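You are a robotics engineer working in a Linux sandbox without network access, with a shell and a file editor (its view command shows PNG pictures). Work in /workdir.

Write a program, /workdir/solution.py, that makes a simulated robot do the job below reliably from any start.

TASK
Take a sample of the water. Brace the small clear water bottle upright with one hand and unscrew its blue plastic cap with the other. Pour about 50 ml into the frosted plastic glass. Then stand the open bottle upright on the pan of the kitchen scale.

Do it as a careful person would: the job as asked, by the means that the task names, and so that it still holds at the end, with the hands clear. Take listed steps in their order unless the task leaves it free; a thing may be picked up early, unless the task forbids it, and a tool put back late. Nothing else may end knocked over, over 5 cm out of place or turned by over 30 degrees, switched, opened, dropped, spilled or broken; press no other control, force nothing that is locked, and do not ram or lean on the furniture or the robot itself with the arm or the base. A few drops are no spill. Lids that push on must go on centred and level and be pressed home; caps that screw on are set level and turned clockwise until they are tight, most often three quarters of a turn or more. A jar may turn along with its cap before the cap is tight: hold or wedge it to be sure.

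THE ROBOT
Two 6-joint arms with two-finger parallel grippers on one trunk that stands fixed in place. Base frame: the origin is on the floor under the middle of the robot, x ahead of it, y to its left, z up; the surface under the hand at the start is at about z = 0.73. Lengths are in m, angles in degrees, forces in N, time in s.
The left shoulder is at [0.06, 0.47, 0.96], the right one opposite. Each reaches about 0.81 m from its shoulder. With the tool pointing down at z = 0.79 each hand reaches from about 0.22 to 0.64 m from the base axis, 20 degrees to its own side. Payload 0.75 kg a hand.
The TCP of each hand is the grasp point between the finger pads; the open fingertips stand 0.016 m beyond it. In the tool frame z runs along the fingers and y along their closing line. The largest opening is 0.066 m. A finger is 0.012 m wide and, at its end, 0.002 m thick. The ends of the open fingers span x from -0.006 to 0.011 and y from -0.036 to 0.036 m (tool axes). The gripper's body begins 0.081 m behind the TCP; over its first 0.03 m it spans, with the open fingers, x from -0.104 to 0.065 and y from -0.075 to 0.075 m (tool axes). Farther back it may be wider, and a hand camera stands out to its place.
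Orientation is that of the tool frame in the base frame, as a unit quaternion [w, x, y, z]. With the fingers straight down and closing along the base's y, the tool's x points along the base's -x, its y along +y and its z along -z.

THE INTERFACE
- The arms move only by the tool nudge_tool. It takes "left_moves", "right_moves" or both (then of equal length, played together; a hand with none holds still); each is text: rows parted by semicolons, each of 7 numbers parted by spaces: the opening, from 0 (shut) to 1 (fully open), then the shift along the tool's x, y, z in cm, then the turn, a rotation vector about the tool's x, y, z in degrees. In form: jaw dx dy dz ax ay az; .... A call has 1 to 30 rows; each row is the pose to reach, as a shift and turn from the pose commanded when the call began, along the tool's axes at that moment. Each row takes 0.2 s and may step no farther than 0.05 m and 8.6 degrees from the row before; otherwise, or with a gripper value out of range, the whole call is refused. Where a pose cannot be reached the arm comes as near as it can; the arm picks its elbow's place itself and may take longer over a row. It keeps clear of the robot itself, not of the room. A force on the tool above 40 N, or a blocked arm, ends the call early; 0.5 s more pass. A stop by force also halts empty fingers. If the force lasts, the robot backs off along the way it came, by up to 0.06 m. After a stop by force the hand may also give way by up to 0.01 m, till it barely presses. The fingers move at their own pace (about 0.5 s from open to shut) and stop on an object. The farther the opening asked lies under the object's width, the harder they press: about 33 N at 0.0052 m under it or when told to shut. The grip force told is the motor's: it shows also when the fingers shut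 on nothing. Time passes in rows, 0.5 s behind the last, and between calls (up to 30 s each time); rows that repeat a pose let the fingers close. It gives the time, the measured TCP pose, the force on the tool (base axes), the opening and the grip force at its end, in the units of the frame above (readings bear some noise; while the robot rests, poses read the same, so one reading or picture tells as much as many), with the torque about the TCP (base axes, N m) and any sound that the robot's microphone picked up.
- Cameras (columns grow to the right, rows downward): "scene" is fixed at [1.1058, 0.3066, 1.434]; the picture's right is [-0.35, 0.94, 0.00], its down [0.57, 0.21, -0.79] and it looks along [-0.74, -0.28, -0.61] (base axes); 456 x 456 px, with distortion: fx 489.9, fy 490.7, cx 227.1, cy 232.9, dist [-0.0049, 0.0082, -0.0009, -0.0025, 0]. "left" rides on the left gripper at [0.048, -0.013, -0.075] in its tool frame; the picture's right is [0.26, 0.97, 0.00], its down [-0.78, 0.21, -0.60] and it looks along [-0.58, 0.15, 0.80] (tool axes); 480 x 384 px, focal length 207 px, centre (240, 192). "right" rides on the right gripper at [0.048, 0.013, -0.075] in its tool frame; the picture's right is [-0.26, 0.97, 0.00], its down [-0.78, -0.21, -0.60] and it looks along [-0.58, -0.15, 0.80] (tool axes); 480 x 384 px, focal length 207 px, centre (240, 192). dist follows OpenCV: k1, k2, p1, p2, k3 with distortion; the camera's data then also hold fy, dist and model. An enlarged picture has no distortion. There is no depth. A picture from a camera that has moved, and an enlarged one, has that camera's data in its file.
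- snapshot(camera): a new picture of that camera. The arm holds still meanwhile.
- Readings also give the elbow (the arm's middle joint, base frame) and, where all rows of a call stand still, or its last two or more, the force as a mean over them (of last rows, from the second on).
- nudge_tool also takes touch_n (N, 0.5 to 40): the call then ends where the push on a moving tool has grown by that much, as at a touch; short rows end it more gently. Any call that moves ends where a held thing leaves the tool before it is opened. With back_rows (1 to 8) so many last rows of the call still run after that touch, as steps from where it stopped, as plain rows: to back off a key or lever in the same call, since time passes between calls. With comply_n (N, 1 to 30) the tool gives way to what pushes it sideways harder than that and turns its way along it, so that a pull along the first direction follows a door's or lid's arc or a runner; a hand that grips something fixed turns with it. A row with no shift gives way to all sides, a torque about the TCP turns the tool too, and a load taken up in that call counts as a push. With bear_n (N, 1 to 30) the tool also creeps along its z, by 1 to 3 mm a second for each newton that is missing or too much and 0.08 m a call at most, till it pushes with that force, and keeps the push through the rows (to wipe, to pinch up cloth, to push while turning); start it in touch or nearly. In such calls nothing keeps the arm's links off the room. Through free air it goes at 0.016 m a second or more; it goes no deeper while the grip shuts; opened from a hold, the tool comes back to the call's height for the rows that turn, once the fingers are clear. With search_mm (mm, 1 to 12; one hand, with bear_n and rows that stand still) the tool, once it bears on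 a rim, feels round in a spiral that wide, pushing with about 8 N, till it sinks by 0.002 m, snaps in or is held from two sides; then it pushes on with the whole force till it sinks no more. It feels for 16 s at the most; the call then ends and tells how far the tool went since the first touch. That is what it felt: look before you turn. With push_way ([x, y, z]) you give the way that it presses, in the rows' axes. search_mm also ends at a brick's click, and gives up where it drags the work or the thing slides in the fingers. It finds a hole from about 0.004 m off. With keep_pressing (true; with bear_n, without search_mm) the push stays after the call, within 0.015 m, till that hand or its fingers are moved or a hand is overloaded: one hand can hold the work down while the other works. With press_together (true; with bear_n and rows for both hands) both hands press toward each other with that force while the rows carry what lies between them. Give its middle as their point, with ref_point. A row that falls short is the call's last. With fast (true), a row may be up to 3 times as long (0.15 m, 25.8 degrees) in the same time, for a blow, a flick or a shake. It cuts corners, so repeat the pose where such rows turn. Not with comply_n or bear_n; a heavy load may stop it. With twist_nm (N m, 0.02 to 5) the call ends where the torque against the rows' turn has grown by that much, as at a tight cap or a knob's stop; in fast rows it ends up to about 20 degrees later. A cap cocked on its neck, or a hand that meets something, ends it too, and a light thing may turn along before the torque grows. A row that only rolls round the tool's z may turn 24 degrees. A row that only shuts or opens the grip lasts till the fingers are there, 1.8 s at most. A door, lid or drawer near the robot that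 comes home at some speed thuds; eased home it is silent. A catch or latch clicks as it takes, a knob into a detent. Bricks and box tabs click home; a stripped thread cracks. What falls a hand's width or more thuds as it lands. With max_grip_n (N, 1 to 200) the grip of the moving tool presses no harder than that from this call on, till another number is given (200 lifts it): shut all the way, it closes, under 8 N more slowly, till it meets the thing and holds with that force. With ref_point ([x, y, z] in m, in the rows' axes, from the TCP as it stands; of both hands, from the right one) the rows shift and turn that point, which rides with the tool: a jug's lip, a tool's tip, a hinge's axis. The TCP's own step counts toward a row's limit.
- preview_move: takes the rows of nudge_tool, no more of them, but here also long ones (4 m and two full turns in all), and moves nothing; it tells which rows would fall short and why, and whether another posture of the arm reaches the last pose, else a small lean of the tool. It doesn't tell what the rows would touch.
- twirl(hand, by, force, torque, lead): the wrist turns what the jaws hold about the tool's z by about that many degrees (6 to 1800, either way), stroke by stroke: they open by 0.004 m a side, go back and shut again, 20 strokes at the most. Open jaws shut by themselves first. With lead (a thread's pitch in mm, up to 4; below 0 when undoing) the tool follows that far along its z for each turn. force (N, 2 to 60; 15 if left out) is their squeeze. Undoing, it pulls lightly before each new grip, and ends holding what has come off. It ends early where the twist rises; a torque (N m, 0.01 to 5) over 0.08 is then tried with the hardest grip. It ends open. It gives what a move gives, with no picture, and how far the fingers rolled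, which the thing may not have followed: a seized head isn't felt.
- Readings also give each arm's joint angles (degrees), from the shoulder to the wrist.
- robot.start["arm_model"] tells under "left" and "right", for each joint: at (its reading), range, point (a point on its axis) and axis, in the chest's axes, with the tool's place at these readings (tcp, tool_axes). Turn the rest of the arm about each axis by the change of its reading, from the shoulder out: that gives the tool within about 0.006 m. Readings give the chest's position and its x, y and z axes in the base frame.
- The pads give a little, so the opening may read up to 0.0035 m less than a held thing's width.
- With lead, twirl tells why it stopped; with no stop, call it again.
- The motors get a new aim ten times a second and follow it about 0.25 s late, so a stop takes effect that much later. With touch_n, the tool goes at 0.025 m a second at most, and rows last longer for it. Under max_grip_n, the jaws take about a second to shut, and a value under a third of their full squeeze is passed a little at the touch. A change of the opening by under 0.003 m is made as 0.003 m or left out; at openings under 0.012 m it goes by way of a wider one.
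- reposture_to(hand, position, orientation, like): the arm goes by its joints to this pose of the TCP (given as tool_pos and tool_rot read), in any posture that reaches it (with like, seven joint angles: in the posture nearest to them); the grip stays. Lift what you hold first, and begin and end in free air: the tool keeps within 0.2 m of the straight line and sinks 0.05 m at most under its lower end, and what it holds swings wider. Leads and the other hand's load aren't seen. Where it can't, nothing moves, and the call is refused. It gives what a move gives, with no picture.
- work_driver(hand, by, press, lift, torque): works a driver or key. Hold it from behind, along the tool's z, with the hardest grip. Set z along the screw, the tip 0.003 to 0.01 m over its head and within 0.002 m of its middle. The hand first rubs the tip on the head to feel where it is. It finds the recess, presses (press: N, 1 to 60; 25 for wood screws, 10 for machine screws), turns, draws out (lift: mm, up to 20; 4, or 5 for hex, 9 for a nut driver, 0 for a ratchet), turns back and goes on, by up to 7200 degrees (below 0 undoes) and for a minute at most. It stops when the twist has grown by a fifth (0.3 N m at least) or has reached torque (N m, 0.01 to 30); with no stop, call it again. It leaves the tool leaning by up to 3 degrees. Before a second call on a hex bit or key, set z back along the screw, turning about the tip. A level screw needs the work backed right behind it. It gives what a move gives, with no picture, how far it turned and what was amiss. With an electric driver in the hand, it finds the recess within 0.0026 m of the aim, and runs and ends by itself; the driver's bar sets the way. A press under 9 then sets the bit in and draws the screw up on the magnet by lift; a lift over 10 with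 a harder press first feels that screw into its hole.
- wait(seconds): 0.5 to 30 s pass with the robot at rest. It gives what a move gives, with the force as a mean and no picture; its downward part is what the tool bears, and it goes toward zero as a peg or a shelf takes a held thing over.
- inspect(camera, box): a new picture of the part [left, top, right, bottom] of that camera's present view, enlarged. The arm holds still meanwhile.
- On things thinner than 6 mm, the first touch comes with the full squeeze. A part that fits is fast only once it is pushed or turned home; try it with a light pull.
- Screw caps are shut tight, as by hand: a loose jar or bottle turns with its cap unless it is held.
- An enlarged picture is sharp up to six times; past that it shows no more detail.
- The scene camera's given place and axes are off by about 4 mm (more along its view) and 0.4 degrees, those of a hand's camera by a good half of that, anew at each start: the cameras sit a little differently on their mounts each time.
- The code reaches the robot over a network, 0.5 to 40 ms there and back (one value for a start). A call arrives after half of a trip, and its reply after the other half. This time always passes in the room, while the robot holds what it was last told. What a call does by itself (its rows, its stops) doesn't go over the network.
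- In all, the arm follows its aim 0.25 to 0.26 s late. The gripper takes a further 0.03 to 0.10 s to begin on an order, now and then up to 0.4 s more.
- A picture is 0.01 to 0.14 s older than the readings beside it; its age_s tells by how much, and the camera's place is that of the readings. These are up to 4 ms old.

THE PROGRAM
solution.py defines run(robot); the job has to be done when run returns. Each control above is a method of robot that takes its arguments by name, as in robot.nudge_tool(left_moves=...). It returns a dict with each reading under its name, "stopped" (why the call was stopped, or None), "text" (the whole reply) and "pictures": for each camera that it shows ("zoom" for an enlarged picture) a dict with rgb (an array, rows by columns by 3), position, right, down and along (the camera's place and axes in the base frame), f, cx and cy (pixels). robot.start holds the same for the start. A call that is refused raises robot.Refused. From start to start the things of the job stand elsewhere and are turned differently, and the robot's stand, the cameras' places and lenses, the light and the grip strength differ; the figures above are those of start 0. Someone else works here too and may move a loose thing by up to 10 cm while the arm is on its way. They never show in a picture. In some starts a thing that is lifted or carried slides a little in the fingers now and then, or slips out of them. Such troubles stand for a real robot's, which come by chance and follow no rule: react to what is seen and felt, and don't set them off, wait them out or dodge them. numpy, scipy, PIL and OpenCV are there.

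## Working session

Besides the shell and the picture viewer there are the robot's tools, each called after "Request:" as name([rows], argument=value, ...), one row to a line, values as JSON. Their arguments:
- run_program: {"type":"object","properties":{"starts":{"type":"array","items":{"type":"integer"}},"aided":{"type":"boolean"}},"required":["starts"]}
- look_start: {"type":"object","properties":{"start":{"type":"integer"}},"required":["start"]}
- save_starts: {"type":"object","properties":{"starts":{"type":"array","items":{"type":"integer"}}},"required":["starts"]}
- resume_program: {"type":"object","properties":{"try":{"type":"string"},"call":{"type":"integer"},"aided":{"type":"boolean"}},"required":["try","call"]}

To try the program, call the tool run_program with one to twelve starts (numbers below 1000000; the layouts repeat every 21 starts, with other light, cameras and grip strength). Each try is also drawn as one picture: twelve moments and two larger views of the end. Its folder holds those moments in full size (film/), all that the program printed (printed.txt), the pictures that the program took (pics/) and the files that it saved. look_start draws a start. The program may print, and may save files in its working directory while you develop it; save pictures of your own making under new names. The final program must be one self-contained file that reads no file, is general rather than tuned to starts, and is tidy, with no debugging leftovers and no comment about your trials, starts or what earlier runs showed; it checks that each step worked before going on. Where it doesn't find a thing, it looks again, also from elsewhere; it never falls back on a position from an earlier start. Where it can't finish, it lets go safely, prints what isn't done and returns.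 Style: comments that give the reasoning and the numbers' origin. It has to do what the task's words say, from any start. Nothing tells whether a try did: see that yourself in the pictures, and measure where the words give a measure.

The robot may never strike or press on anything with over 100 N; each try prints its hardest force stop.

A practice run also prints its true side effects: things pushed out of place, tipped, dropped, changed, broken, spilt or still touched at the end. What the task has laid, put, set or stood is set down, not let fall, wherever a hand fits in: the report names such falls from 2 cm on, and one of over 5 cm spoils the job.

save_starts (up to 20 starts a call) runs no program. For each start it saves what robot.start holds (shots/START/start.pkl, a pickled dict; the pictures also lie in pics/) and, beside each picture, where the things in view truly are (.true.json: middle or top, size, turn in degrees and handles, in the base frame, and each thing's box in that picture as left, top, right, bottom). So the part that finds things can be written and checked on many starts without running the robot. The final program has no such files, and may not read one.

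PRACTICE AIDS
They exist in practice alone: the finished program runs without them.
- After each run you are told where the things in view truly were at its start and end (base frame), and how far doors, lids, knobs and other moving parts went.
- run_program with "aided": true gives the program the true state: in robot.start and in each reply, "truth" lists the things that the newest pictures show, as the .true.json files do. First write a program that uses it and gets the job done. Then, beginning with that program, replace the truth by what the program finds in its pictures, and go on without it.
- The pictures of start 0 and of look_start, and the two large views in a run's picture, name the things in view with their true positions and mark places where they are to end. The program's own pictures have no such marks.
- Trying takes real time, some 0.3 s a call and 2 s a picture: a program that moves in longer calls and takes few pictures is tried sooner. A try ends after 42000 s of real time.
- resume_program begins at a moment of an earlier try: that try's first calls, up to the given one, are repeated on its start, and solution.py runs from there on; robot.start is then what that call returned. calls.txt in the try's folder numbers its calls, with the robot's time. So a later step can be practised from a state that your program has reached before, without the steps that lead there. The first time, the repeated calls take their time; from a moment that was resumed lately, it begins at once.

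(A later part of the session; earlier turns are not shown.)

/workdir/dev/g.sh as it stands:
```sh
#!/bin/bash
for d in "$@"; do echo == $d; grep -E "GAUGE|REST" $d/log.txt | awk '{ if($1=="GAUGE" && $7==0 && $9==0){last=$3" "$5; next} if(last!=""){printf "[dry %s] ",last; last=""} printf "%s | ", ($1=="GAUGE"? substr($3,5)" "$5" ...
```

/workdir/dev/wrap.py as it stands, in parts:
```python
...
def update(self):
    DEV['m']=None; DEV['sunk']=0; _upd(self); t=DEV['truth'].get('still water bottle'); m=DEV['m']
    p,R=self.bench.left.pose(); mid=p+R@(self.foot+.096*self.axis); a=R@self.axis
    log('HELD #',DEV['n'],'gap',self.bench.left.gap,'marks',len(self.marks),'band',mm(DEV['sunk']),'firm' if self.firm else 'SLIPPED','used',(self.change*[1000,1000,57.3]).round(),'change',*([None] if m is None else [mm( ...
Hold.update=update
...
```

View /tmp/m.png

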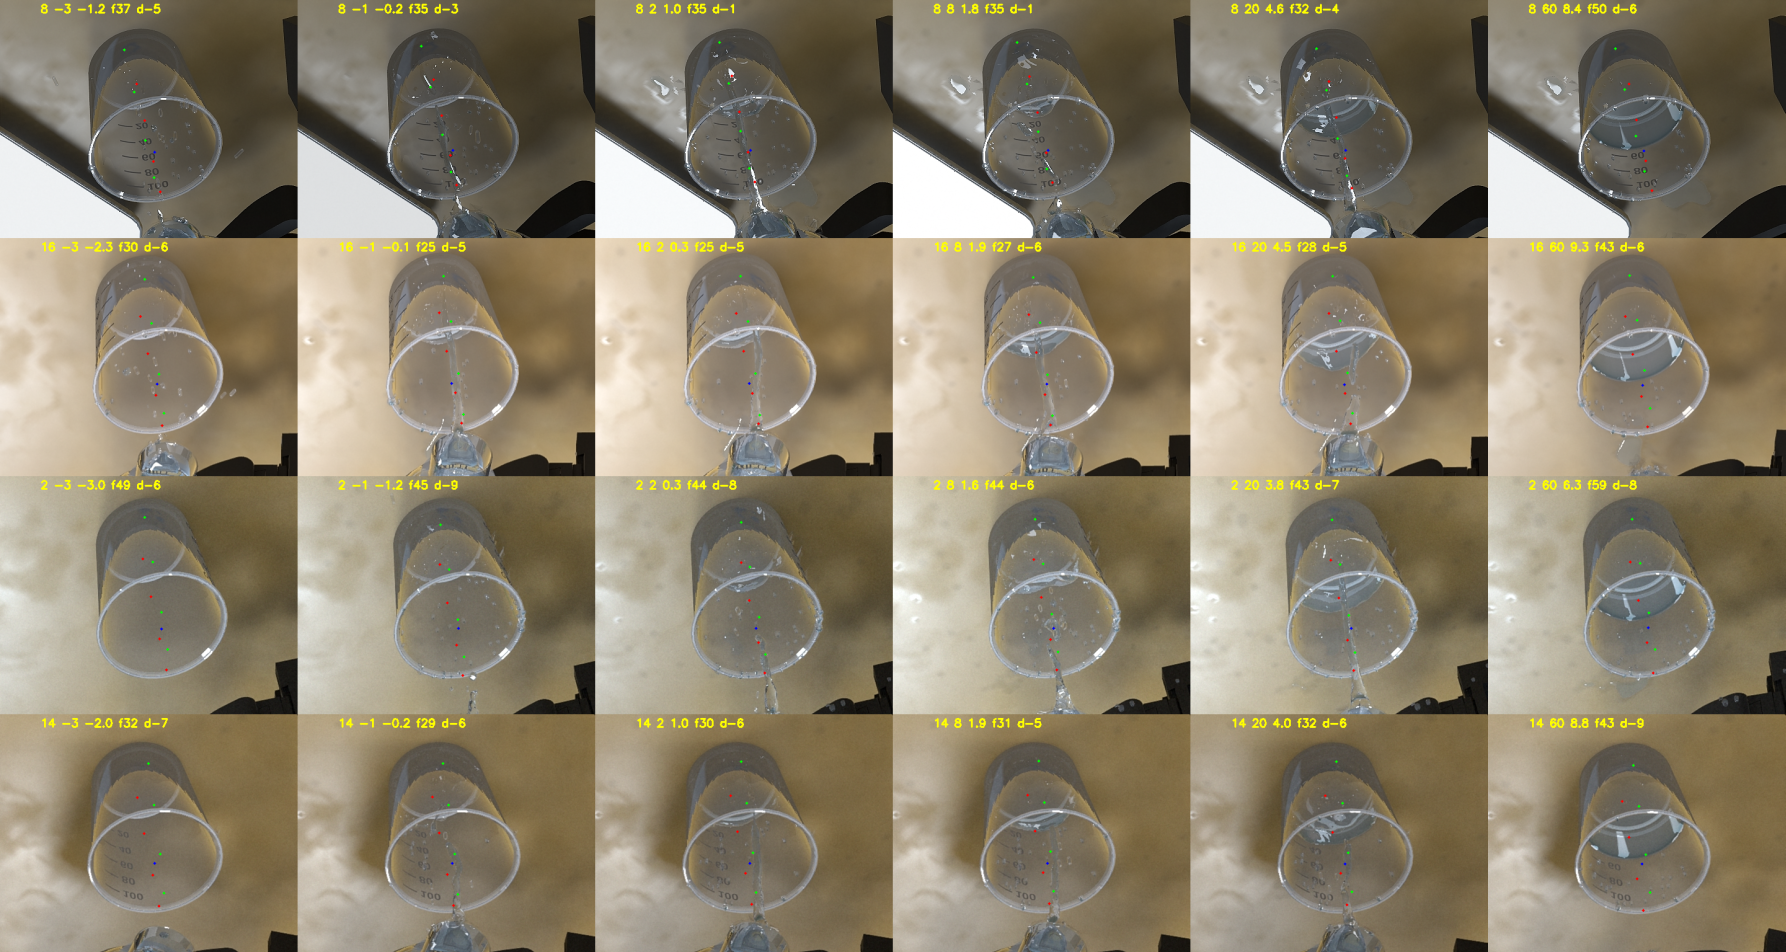

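Request:
run_program(starts=[33,36,40,41,42,43,45,49,53], aided=true)

```text
start 33: the program ran to its end; ended at 243 s after 316 calls; force stops 0; side effects: none; picture: runs/031_start33/film.png
truly, at the start (base frame, m): still water bottle middle [0.397, -0.067, 0.826], turned 95.0 degrees; frosted plastic glass middle [0.362, 0.029, 0.763], turned -117.0 degrees; kitchen scale pan top [0.61, 0.068, 0.748], turned 0.0 degrees; bottle cap middle [0.397, -0.067, 0.918], turned 95.0 degrees
truly, at the end (base frame, m): still water bottle middle [0.612, 0.061, 0.844], turned 153.0 degrees; frosted plastic glass middle [0.362, 0.029, 0.763], turned -117.0 degrees; kitchen scale pan top [0.61, 0.068, 0.748], turned 0.0 degrees; plastic spoon middle [0.267, -0.496, 0.785], turned -149.0 degrees; large plastic mug middle [0.251, -0.489, 0.773], turned 120.0 degrees; wooden cube middle [0.555, 0.295, 0.75], turned -78.0 degrees; kitchen scale middle [0.61, 0.05, 0.739], turned 0.0 degrees; wooden cube middle [0.68, 0.212, 0.75], turned -82.0 degrees; bottle cap middle [0.427, -0.25, 0.738], turned -123.0 degrees; wooden cube middle [0.585, 0.355, 0.75], turned -63.0 degrees; wooden cube middle [0.485, 0.41, 0.75], turned -49.0 degrees; kitchen scale tare button middle [0.665, -0.036, 0.749], slid to -0.0 (shut 0.0, open 0.002); wooden cube middle [0.69, 0.402, 0.75], turned -112.0 degrees
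truly, parts that move: kitchen scale tare button slides from 0 (shut) to 2 (open) mm: -0 at the start, -0 to -0 on the way, -0 at the end; measuring tape hook slides from 0 (shut) to 45 (open) mm: -0 at the start, -0 to -0 on the way, -0 at the end
poured 50 ml
done

start 36: the program ran to its end; ended at 241 s after 294 calls; force stops 0; side effects: none; picture: runs/031_start36/film.png
truly, at the start (base frame, m): still water bottle middle [0.537, -0.165, 0.826], turned -115.0 degrees; frosted plastic glass middle [0.326, 0.076, 0.763], turned 106.0 degrees; kitchen scale pan top [0.61, 0.068, 0.748], turned 0.0 degrees; steel nail middle [0.303, -0.758, 0.835], turned -97.0 degrees; steel nail middle [0.307, -0.714, 0.835], turned -97.0 degrees; steel nail middle [0.295, -0.803, 0.835], turned -97.0 degrees; steel nail middle [0.29, -0.85, 0.835], turned -97.0 degrees; steel nail middle [0.285, -0.897, 0.835], turned -97.0 degrees; polystyrene foam block middle [0.299, -0.802, 0.776], turned -97.0 degrees; tape lock slider middle [0.468, -0.748, 0.747], slid to 0.0 (shut 0.0, open 0.007); bottle cap middle [0.537, -0.165, 0.918], turned -115.0 degrees; plastic spoon middle [0.267, -0.496, 0.785], turned -149.0 degrees; tape measure middle [0.501, -0.729, 0.747], turned -143.0 degrees; large plastic mug middle [0.251, -0.49, 0.773], turned 120.0 degrees; wrist strap middle [0.542, -0.8, 0.736]; kitchen scale middle [0.61, 0.05, 0.739], turned 0.0 degrees
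truly, at the end (base frame, m): still water bottle middle [0.603, 0.07, 0.844], turned -57.0 degrees; frosted plastic glass middle [0.326, 0.076, 0.763], turned 106.0 degrees; kitchen scale pan top [0.61, 0.068, 0.748], turned 0.0 degrees; plastic spoon middle [0.267, -0.496, 0.785], turned -149.0 degrees; large plastic mug middle [0.251, -0.49, 0.773], turned 120.0 degrees; kitchen scale middle [0.61, 0.05, 0.739], turned 0.0 degrees; wooden cube middle [0.555, 0.295, 0.75], turned -78.0 degrees; wooden cube middle [0.68, 0.212, 0.75], turned -82.0 degrees; bottle cap middle [0.351, -0.292, 0.738], turned 38.0 degrees; kitchen scale tare button middle [0.665, -0.036, 0.749], slid to -0.0 (shut 0.0, open 0.002); funnel middle [0.85, 0.1, 0.792], turned -70.0 degrees
truly, parts that move: tape lock slider slides from 0 (shut) to 7 (open) mm: 0 at the start, 0 to 0 on the way, 0 at the end; kitchen scale tare button slides from 0 (shut) to 2 (open) mm: -0 at the start, -0 to -0 on the way, -0 at the end; measuring tape hook slides from 0 (shut) to 45 (open) mm: -0 at the start, -0 to -0 on the way, -0 at the end
poured 50 ml
done

start 40: the program ran to its end; ended at 263 s after 438 calls; force stops 0; side effects: none; picture: runs/031_start40/film.png
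truly, at the start (base frame, m): still water bottle middle [0.546, -0.194, 0.826], turned 61.0 degrees; frosted plastic glass middle [0.452, -0.067, 0.763], turned 159.0 degrees; kitchen scale pan top [0.61, 0.068, 0.748], turned 0.0 degrees; bottle cap middle [0.546, -0.194, 0.918], turned 61.0 degrees; plastic spoon middle [0.267, -0.496, 0.785], turned -149.0 degrees
truly, at the end (base frame, m): still water bottle middle [0.613, 0.065, 0.844], turned 121.0 degrees; frosted plastic glass middle [0.452, -0.067, 0.763], turned 159.0 degrees; kitchen scale pan top [0.61, 0.068, 0.748], turned 0.0 degrees; plastic spoon middle [0.267, -0.496, 0.785], turned -149.0 degrees; large plastic mug middle [0.251, -0.489, 0.773], turned 120.0 degrees; kitchen scale middle [0.61, 0.05, 0.739], turned 0.0 degrees; wooden cube middle [0.555, 0.295, 0.75], turned -78.0 degrees; wooden cube middle [0.68, 0.212, 0.75], turned -82.0 degrees; bottle cap middle [0.424, -0.318, 0.738], turned -146.0 degrees; wooden cube middle [0.585, 0.355, 0.75], turned -63.0 degrees; steel nail middle [0.308, -0.713, 0.835], turned -97.0 degrees; kitchen scale tare button middle [0.665, -0.036, 0.749], slid to -0.0 (shut 0.0, open 0.002); wooden cube middle [0.485, 0.41, 0.75], turned -49.0 degrees; steel nail middle [0.303, -0.757, 0.835], turned -97.0 degrees; funnel middle [0.85, 0.1, 0.792], turned -70.0 degrees
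truly, parts that move: kitchen scale tare button slides from 0 (shut) to 2 (open) mm: -0 at the start, -0 to -0 on the way, -0 at the end; measuring tape hook slides from 0 (shut) to 45 (open) mm: -0 at the start, -0 to -0 on the way, -0 at the end
poured 0 ml
done

start 41: the program ran to its end; ended at 244 s after 296 calls; force stops 0; side effects: none; picture: runs/031_start41/film.png
truly, at the start (base frame, m): still water bottle middle [0.458, -0.02, 0.826], turned -60.0 degrees; frosted plastic glass middle [0.462, 0.113, 0.763], turned -155.0 degrees; kitchen scale pan top [0.66, 0.118, 0.748], turned 0.0 degrees; bottle cap middle [0.458, -0.02, 0.918], turned -60.0 degrees; plastic spoon middle [0.317, -0.446, 0.785], turned -149.0 degrees; large plastic mug middle [0.301, -0.439, 0.773], turned 120.0 degrees; kitchen scale middle [0.66, 0.1, 0.739], turned 0.0 degrees; wooden cube middle [0.605, 0.345, 0.75], turned -78.0 degrees
truly, at the end (base frame, m): still water bottle middle [0.665, 0.112, 0.844], turned -18.0 degrees; frosted plastic glass middle [0.462, 0.113, 0.763], turned -155.0 degrees; kitchen scale pan top [0.66, 0.118, 0.748], turned 0.0 degrees; plastic spoon middle [0.317, -0.446, 0.785], turned -149.0 degrees; large plastic mug middle [0.301, -0.439, 0.773], turned 120.0 degrees; kitchen scale middle [0.66, 0.1, 0.739], turned 0.0 degrees; steel nail middle [0.358, -0.663, 0.835], turned -97.0 degrees; wooden cube middle [0.605, 0.345, 0.75], turned -78.0 degrees; wooden cube middle [0.73, 0.262, 0.75], turned -82.0 degrees; bottle cap middle [0.451, -0.271, 0.738], turned 78.0 degrees; steel nail middle [0.353, -0.707, 0.835], turned -97.0 degrees; kitchen scale tare button middle [0.715, 0.014, 0.749], slid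 to -0.0 (shut 0.0, open 0.002); wooden cube middle [0.535, 0.46, 0.75], turned -49.0 degrees; polystyrene foam block middle [0.35, -0.752, 0.776], turned -97.0 degrees; funnel middle [0.9, 0.15, 0.792], turned -70.0 degrees; tape lock slider middle [0.519, -0.697, 0.747], slid to 0.0 (shut 0.0, open 0.007)
truly, parts that move: tape lock slider slides from 0 (shut) to 7 (open) mm: 0 at the start, 0 to 0 on the way, 0 at the end; kitchen scale tare button slides from 0 (shut) to 2 (open) mm: -0 at the start, -0 to -0 on the way, -0 at the end; measuring tape hook slides from 0 (shut) to 45 (open) mm: -0 at the start, -0 to -0 on the way, -0 at the end
poured 52 ml
done

start 42: the program ran to its end; ended at 262 s after 301 calls; force stops 0; side effects: none; picture: runs/031_start42/film.png
truly, at the start (base frame, m): still water bottle middle [0.479, -0.165, 0.826], turned -103.0 degrees; frosted plastic glass middle [0.501, 0.269, 0.763], turned -34.0 degrees; kitchen scale pan top [0.66, 0.118, 0.748], turned 0.0 degrees; bottle cap middle [0.479, -0.165, 0.918], turned -103.0 degrees; plastic spoon middle [0.317, -0.446, 0.785], turned -149.0 degrees; large plastic mug middle [0.301, -0.44, 0.773], turned 120.0 degrees; kitchen scale middle [0.66, 0.1, 0.739], turned 0.0 degrees
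truly, at the end (base frame, m): still water bottle middle [0.655, 0.119, 0.844], turned -39.0 degrees; frosted plastic glass middle [0.501, 0.269, 0.763], turned -34.0 degrees; kitchen scale pan top [0.66, 0.118, 0.748], turned 0.0 degrees; plastic spoon middle [0.317, -0.446, 0.785], turned -149.0 degrees; large plastic mug middle [0.301, -0.44, 0.773], turned 120.0 degrees; kitchen scale middle [0.66, 0.1, 0.739], turned 0.0 degrees; steel nail middle [0.357, -0.664, 0.835], turned -97.0 degrees; wooden cube middle [0.73, 0.262, 0.75], turned -82.0 degrees; steel nail middle [0.353, -0.708, 0.835], turned -97.0 degrees; bottle cap middle [0.469, -0.295, 0.738], turned 48.0 degrees; kitchen scale tare button middle [0.715, 0.014, 0.749], slid to -0.0 (shut 0.0, open 0.002); polystyrene foam block middle [0.349, -0.752, 0.776], turned -97.0 degrees; funnel middle [0.9, 0.15, 0.792], turned -70.0 degrees; tape lock slider middle [0.519, -0.698, 0.747], slid to 0.0 (shut 0.0, open 0.007); tape measure middle [0.551, -0.679, 0.747], turned -143.0 degrees
truly, parts that move: kitchen scale tare button slides from 0 (shut) to 2 (open) mm: -0 at the start, -0 to -0 on the way, -0 at the end; measuring tape hook slides from 0 (shut) to 45 (open) mm: -0 at the start, -0 to -0 on the way, -0 at the end; tape lock slider slides from 0 (shut) to 7 (open) mm: 0 at the start, 0 to 0 on the way, 0 at the end
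poured 52 ml
done

start 43: the program ran to its end; ended at 256 s after 196 calls; force stops 0; side effects: bottle blue was dropped, not set down; still water bottle was let fall 5 cm into its place; picture: runs/031_start43/film.png
truly, at the start (base frame, m): still water bottle middle [0.576, -0.134, 0.826], turned -165.0 degrees; frosted plastic glass middle [0.492, 0.242, 0.763], turned -125.0 degrees; kitchen scale pan top [0.66, 0.118, 0.748], turned 0.0 degrees; steel nail middle [0.353, -0.707, 0.835], turned -97.0 degrees; steel nail middle [0.345, -0.753, 0.835], turned -97.0 degrees; steel nail middle [0.358, -0.663, 0.835], turned -97.0 degrees; steel nail middle [0.341, -0.8, 0.835], turned -97.0 degrees; steel nail middle [0.335, -0.847, 0.835], turned -97.0 degrees; polystyrene foam block middle [0.35, -0.752, 0.776], turned -97.0 degrees; tape lock slider middle [0.519, -0.697, 0.747], slid to 0.0 (shut 0.0, open 0.007); plastic spoon middle [0.317, -0.446, 0.785], turned -149.0 degrees; tape measure middle [0.551, -0.678, 0.747], turned -143.0 degrees; large plastic mug middle [0.301, -0.439, 0.773], turned 120.0 degrees; bottle cap middle [0.576, -0.134, 0.918], turned -165.0 degrees; wrist strap middle [0.593, -0.75, 0.736]; yellow tape marker middle [0.559, -0.872, 0.73], turned -101.0 degrees
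truly, at the end (base frame, m): still water bottle middle [0.399, -0.125, 0.826], turned -142.0 degrees; frosted plastic glass middle [0.492, 0.242, 0.763], turned -125.0 degrees; kitchen scale pan top [0.66, 0.118, 0.748], turned 0.0 degrees; steel nail middle [0.345, -0.753, 0.835], turned -97.0 degrees; steel nail middle [0.353, -0.707, 0.835], turned -97.0 degrees; steel nail middle [0.335, -0.847, 0.835], turned -97.0 degrees; steel nail middle [0.358, -0.663, 0.835], turned -97.0 degrees; polystyrene foam block middle [0.35, -0.752, 0.776], turned -97.0 degrees; plastic spoon middle [0.317, -0.446, 0.785], turned -149.0 degrees; large plastic mug middle [0.301, -0.439, 0.773], turned 120.0 degrees; bottle cap middle [0.471, -0.293, 0.738], turned -5.0 degrees; kitchen scale middle [0.66, 0.1, 0.739], turned 0.0 degrees; measuring tape hook middle [0.511, -0.669, 0.747], slid to -0.0 (shut 0.0, open 0.045); tape lock slider middle [0.519, -0.697, 0.747], slid to 0.0 (shut 0.0, open 0.007)
truly, parts that move: tape lock slider slides from 0 (shut) to 7 (open) mm: 0 at the start, 0 to 0 on the way, 0 at the end; kitchen scale tare button slides from 0 (shut) to 2 (open) mm: -0 at the start, -0 to -0 on the way, -0 at the end; measuring tape hook slides from 0 (shut) to 45 (open) mm: -0 at the start, -0 to -0 on the way, -0 at the end
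taking the bottle anew: the bottle has slipped
taking the bottle anew: the bottle has slipped
taking the bottle anew: the left arm stopped: stopped in row 5 (left hand): the held thing left the tool; the commanded pose is now the measured one
giving up: the bottle does not stand where it left the hand. Not done: pouring the sample, standing the bottle on the scale

start 45: the program ran to its end; ended at 321 s after 339 calls; force stops 0; side effects: none; picture: runs/031_start45/film.png
truly, at the start (base frame, m): still water bottle middle [0.563, -0.117, 0.826], turned 83.0 degrees; frosted plastic glass middle [0.376, 0.169, 0.763], turned -99.0 degrees; kitchen scale pan top [0.61, 0.118, 0.748], turned 0.0 degrees; bottle cap middle [0.563, -0.117, 0.918], turned 83.0 degrees; plastic spoon middle [0.267, -0.446, 0.785], turned -149.0 degrees; large plastic mug middle [0.251, -0.439, 0.773], turned 120.0 degrees
truly, at the end (base frame, m): still water bottle middle [0.608, 0.12, 0.844], turned 132.0 degrees; frosted plastic glass middle [0.376, 0.169, 0.763], turned -99.0 degrees; kitchen scale pan top [0.61, 0.118, 0.748], turned 0.0 degrees; steel nail middle [0.295, -0.753, 0.835], turned -97.0 degrees; steel nail middle [0.291, -0.8, 0.835], turned -97.0 degrees; steel nail middle [0.303, -0.707, 0.835], turned -97.0 degrees; steel nail middle [0.285, -0.847, 0.835], turned -97.0 degrees; steel nail middle [0.308, -0.663, 0.835], turned -97.0 degrees; polystyrene foam block middle [0.3, -0.752, 0.776], turned -97.0 degrees; kitchen scale middle [0.61, 0.1, 0.739], turned 0.0 degrees; wooden cube middle [0.555, 0.345, 0.75], turned -78.0 degrees; wooden cube middle [0.68, 0.262, 0.75], turned -82.0 degrees; wooden cube middle [0.585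, 0.405, 0.75], turned -63.0 degrees; kitchen scale tare button middle [0.665, 0.014, 0.749], slid to -0.0 (shut 0.0, open 0.002); wooden cube middle [0.485, 0.46, 0.75], turned -49.0 degrees; plastic spoon middle [0.267, -0.446, 0.785], turned -149.0 degrees
truly, parts that move: measuring tape hook slides from 0 (shut) to 45 (open) mm: -0 at the start, -0 to -0 on the way, -0 at the end; tape lock slider slides from 0 (shut) to 7 (open) mm: 0 at the start, 0 to 0 on the way, 0 at the end; kitchen scale tare button slides from 0 (shut) to 2 (open) mm: -0 at the start, -0 to -0 on the way, -0 at the end
trying again: the glass has moved
poured 53 ml
done

start 49: the program ran to its end; ended at 294 s after 495 calls; force stops 0; side effects: none; picture: runs/031_start49/film.png
truly, at the start (base frame, m): still water bottle middle [0.453, -0.029, 0.826], turned -159.0 degrees; frosted plastic glass middle [0.357, 0.0, 0.763], turned 53.0 degrees; kitchen scale pan top [0.61, 0.068, 0.748], turned 0.0 degrees; bottle cap middle [0.453, -0.029, 0.918], turned -159.0 degrees; wooden cube middle [0.555, 0.295, 0.75], turned -78.0 degrees; kitchen scale middle [0.61, 0.05, 0.739], turned 0.0 degrees; plastic spoon middle [0.267, -0.496, 0.785], turned -149.0 degrees
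truly, at the end (base frame, m): still water bottle middle [0.611, 0.063, 0.844], turned -117.0 degrees; frosted plastic glass middle [0.357, 0.0, 0.763], turned 53.0 degrees; kitchen scale pan top [0.61, 0.068, 0.748], turned 0.0 degrees; plastic spoon middle [0.267, -0.496, 0.785], turned -149.0 degrees; large plastic mug middle [0.251, -0.489, 0.773], turned 120.0 degrees; kitchen scale middle [0.61, 0.05, 0.739], turned 0.0 degrees; wooden cube middle [0.555, 0.295, 0.75], turned -78.0 degrees; bottle cap middle [0.388, -0.311, 0.738], turned -25.0 degrees; wooden cube middle [0.68, 0.212, 0.75], turned -82.0 degrees; wooden cube middle [0.585, 0.355, 0.75], turned -63.0 degrees; kitchen scale tare button middle [0.665, -0.036, 0.749], slid to -0.0 (shut 0.0, open 0.002); wooden cube middle [0.485, 0.41, 0.75], turned -49.0 degrees; wooden cube middle [0.69, 0.402, 0.75], turned -112.0 degrees; funnel middle [0.85, 0.1, 0.792], turned -70.0 degrees
truly, parts that move: kitchen scale tare button slides from 0 (shut) to 2 (open) mm: -0 at the start, -0 to -0 on the way, -0 at the end; measuring tape hook slides from 0 (shut) to 45 (open) mm: -0 at the start, -0 to -0 on the way, -0 at the end
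poured 0 ml
done

start 53: the program ran to its end; ended at 239 s after 292 calls; force stops 0; side effects: none; picture: runs/031_start53/film.png
truly, at the start (base frame, m): still water bottle middle [0.342, -0.067, 0.826], turned 147.0 degrees; frosted plastic glass middle [0.441, 0.177, 0.763], turned -149.0 degrees; kitchen scale pan top [0.61, 0.068, 0.748], turned 0.0 degrees; bottle cap middle [0.342, -0.067, 0.918], turned 147.0 degrees
truly, at the end (base frame, m): still water bottle middle [0.613, 0.064, 0.844], turned -131.0 degrees; frosted plastic glass middle [0.441, 0.177, 0.763], turned -149.0 degrees; kitchen scale pan top [0.61, 0.068, 0.748], turned 0.0 degrees; steel nail middle [0.303, -0.757, 0.835], turned -97.0 degrees; steel nail middle [0.308, -0.713, 0.835], turned -97.0 degrees; steel nail middle [0.291, -0.85, 0.835], turned -97.0 degrees; steel nail middle [0.285, -0.897, 0.835], turned -97.0 degrees; polystyrene foam block middle [0.3, -0.802, 0.776], turned -97.0 degrees; kitchen scale middle [0.61, 0.05, 0.739], turned 0.0 degrees; kitchen scale tare button middle [0.665, -0.036, 0.749], slid to -0.0 (shut 0.0, open 0.002); wooden cube middle [0.555, 0.295, 0.75], turned -78.0 degrees; wooden cube middle [0.68, 0.212, 0.75], turned -82.0 degrees; wooden cube middle [0.585, 0.355, 0.75], turned -63.0 degrees; measuring tape hook middle [0.461, -0.719, 0.747], slid to -0.0 (shut 0.0, open 0.045); tape lock slider middle [0.469, -0.747, 0.747], slid to 0.0 (shut 0.0, open 0.007); wooden cube middle [0.485, 0.41, 0.75], turned -49.0 degrees
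truly, parts that move: measuring tape hook slides from 0 (shut) to 45 (open) mm: -0 at the start, -0 to -0 on the way, -0 at the end; tape lock slider slides from 0 (shut) to 7 (open) mm: 0 at the start, 0 to 0 on the way, 0 at the end; kitchen scale tare button slides from 0 (shut) to 2 (open) mm: -0 at the start, -0 to -0 on the way, -0 at the end
poured 56 ml
done
```

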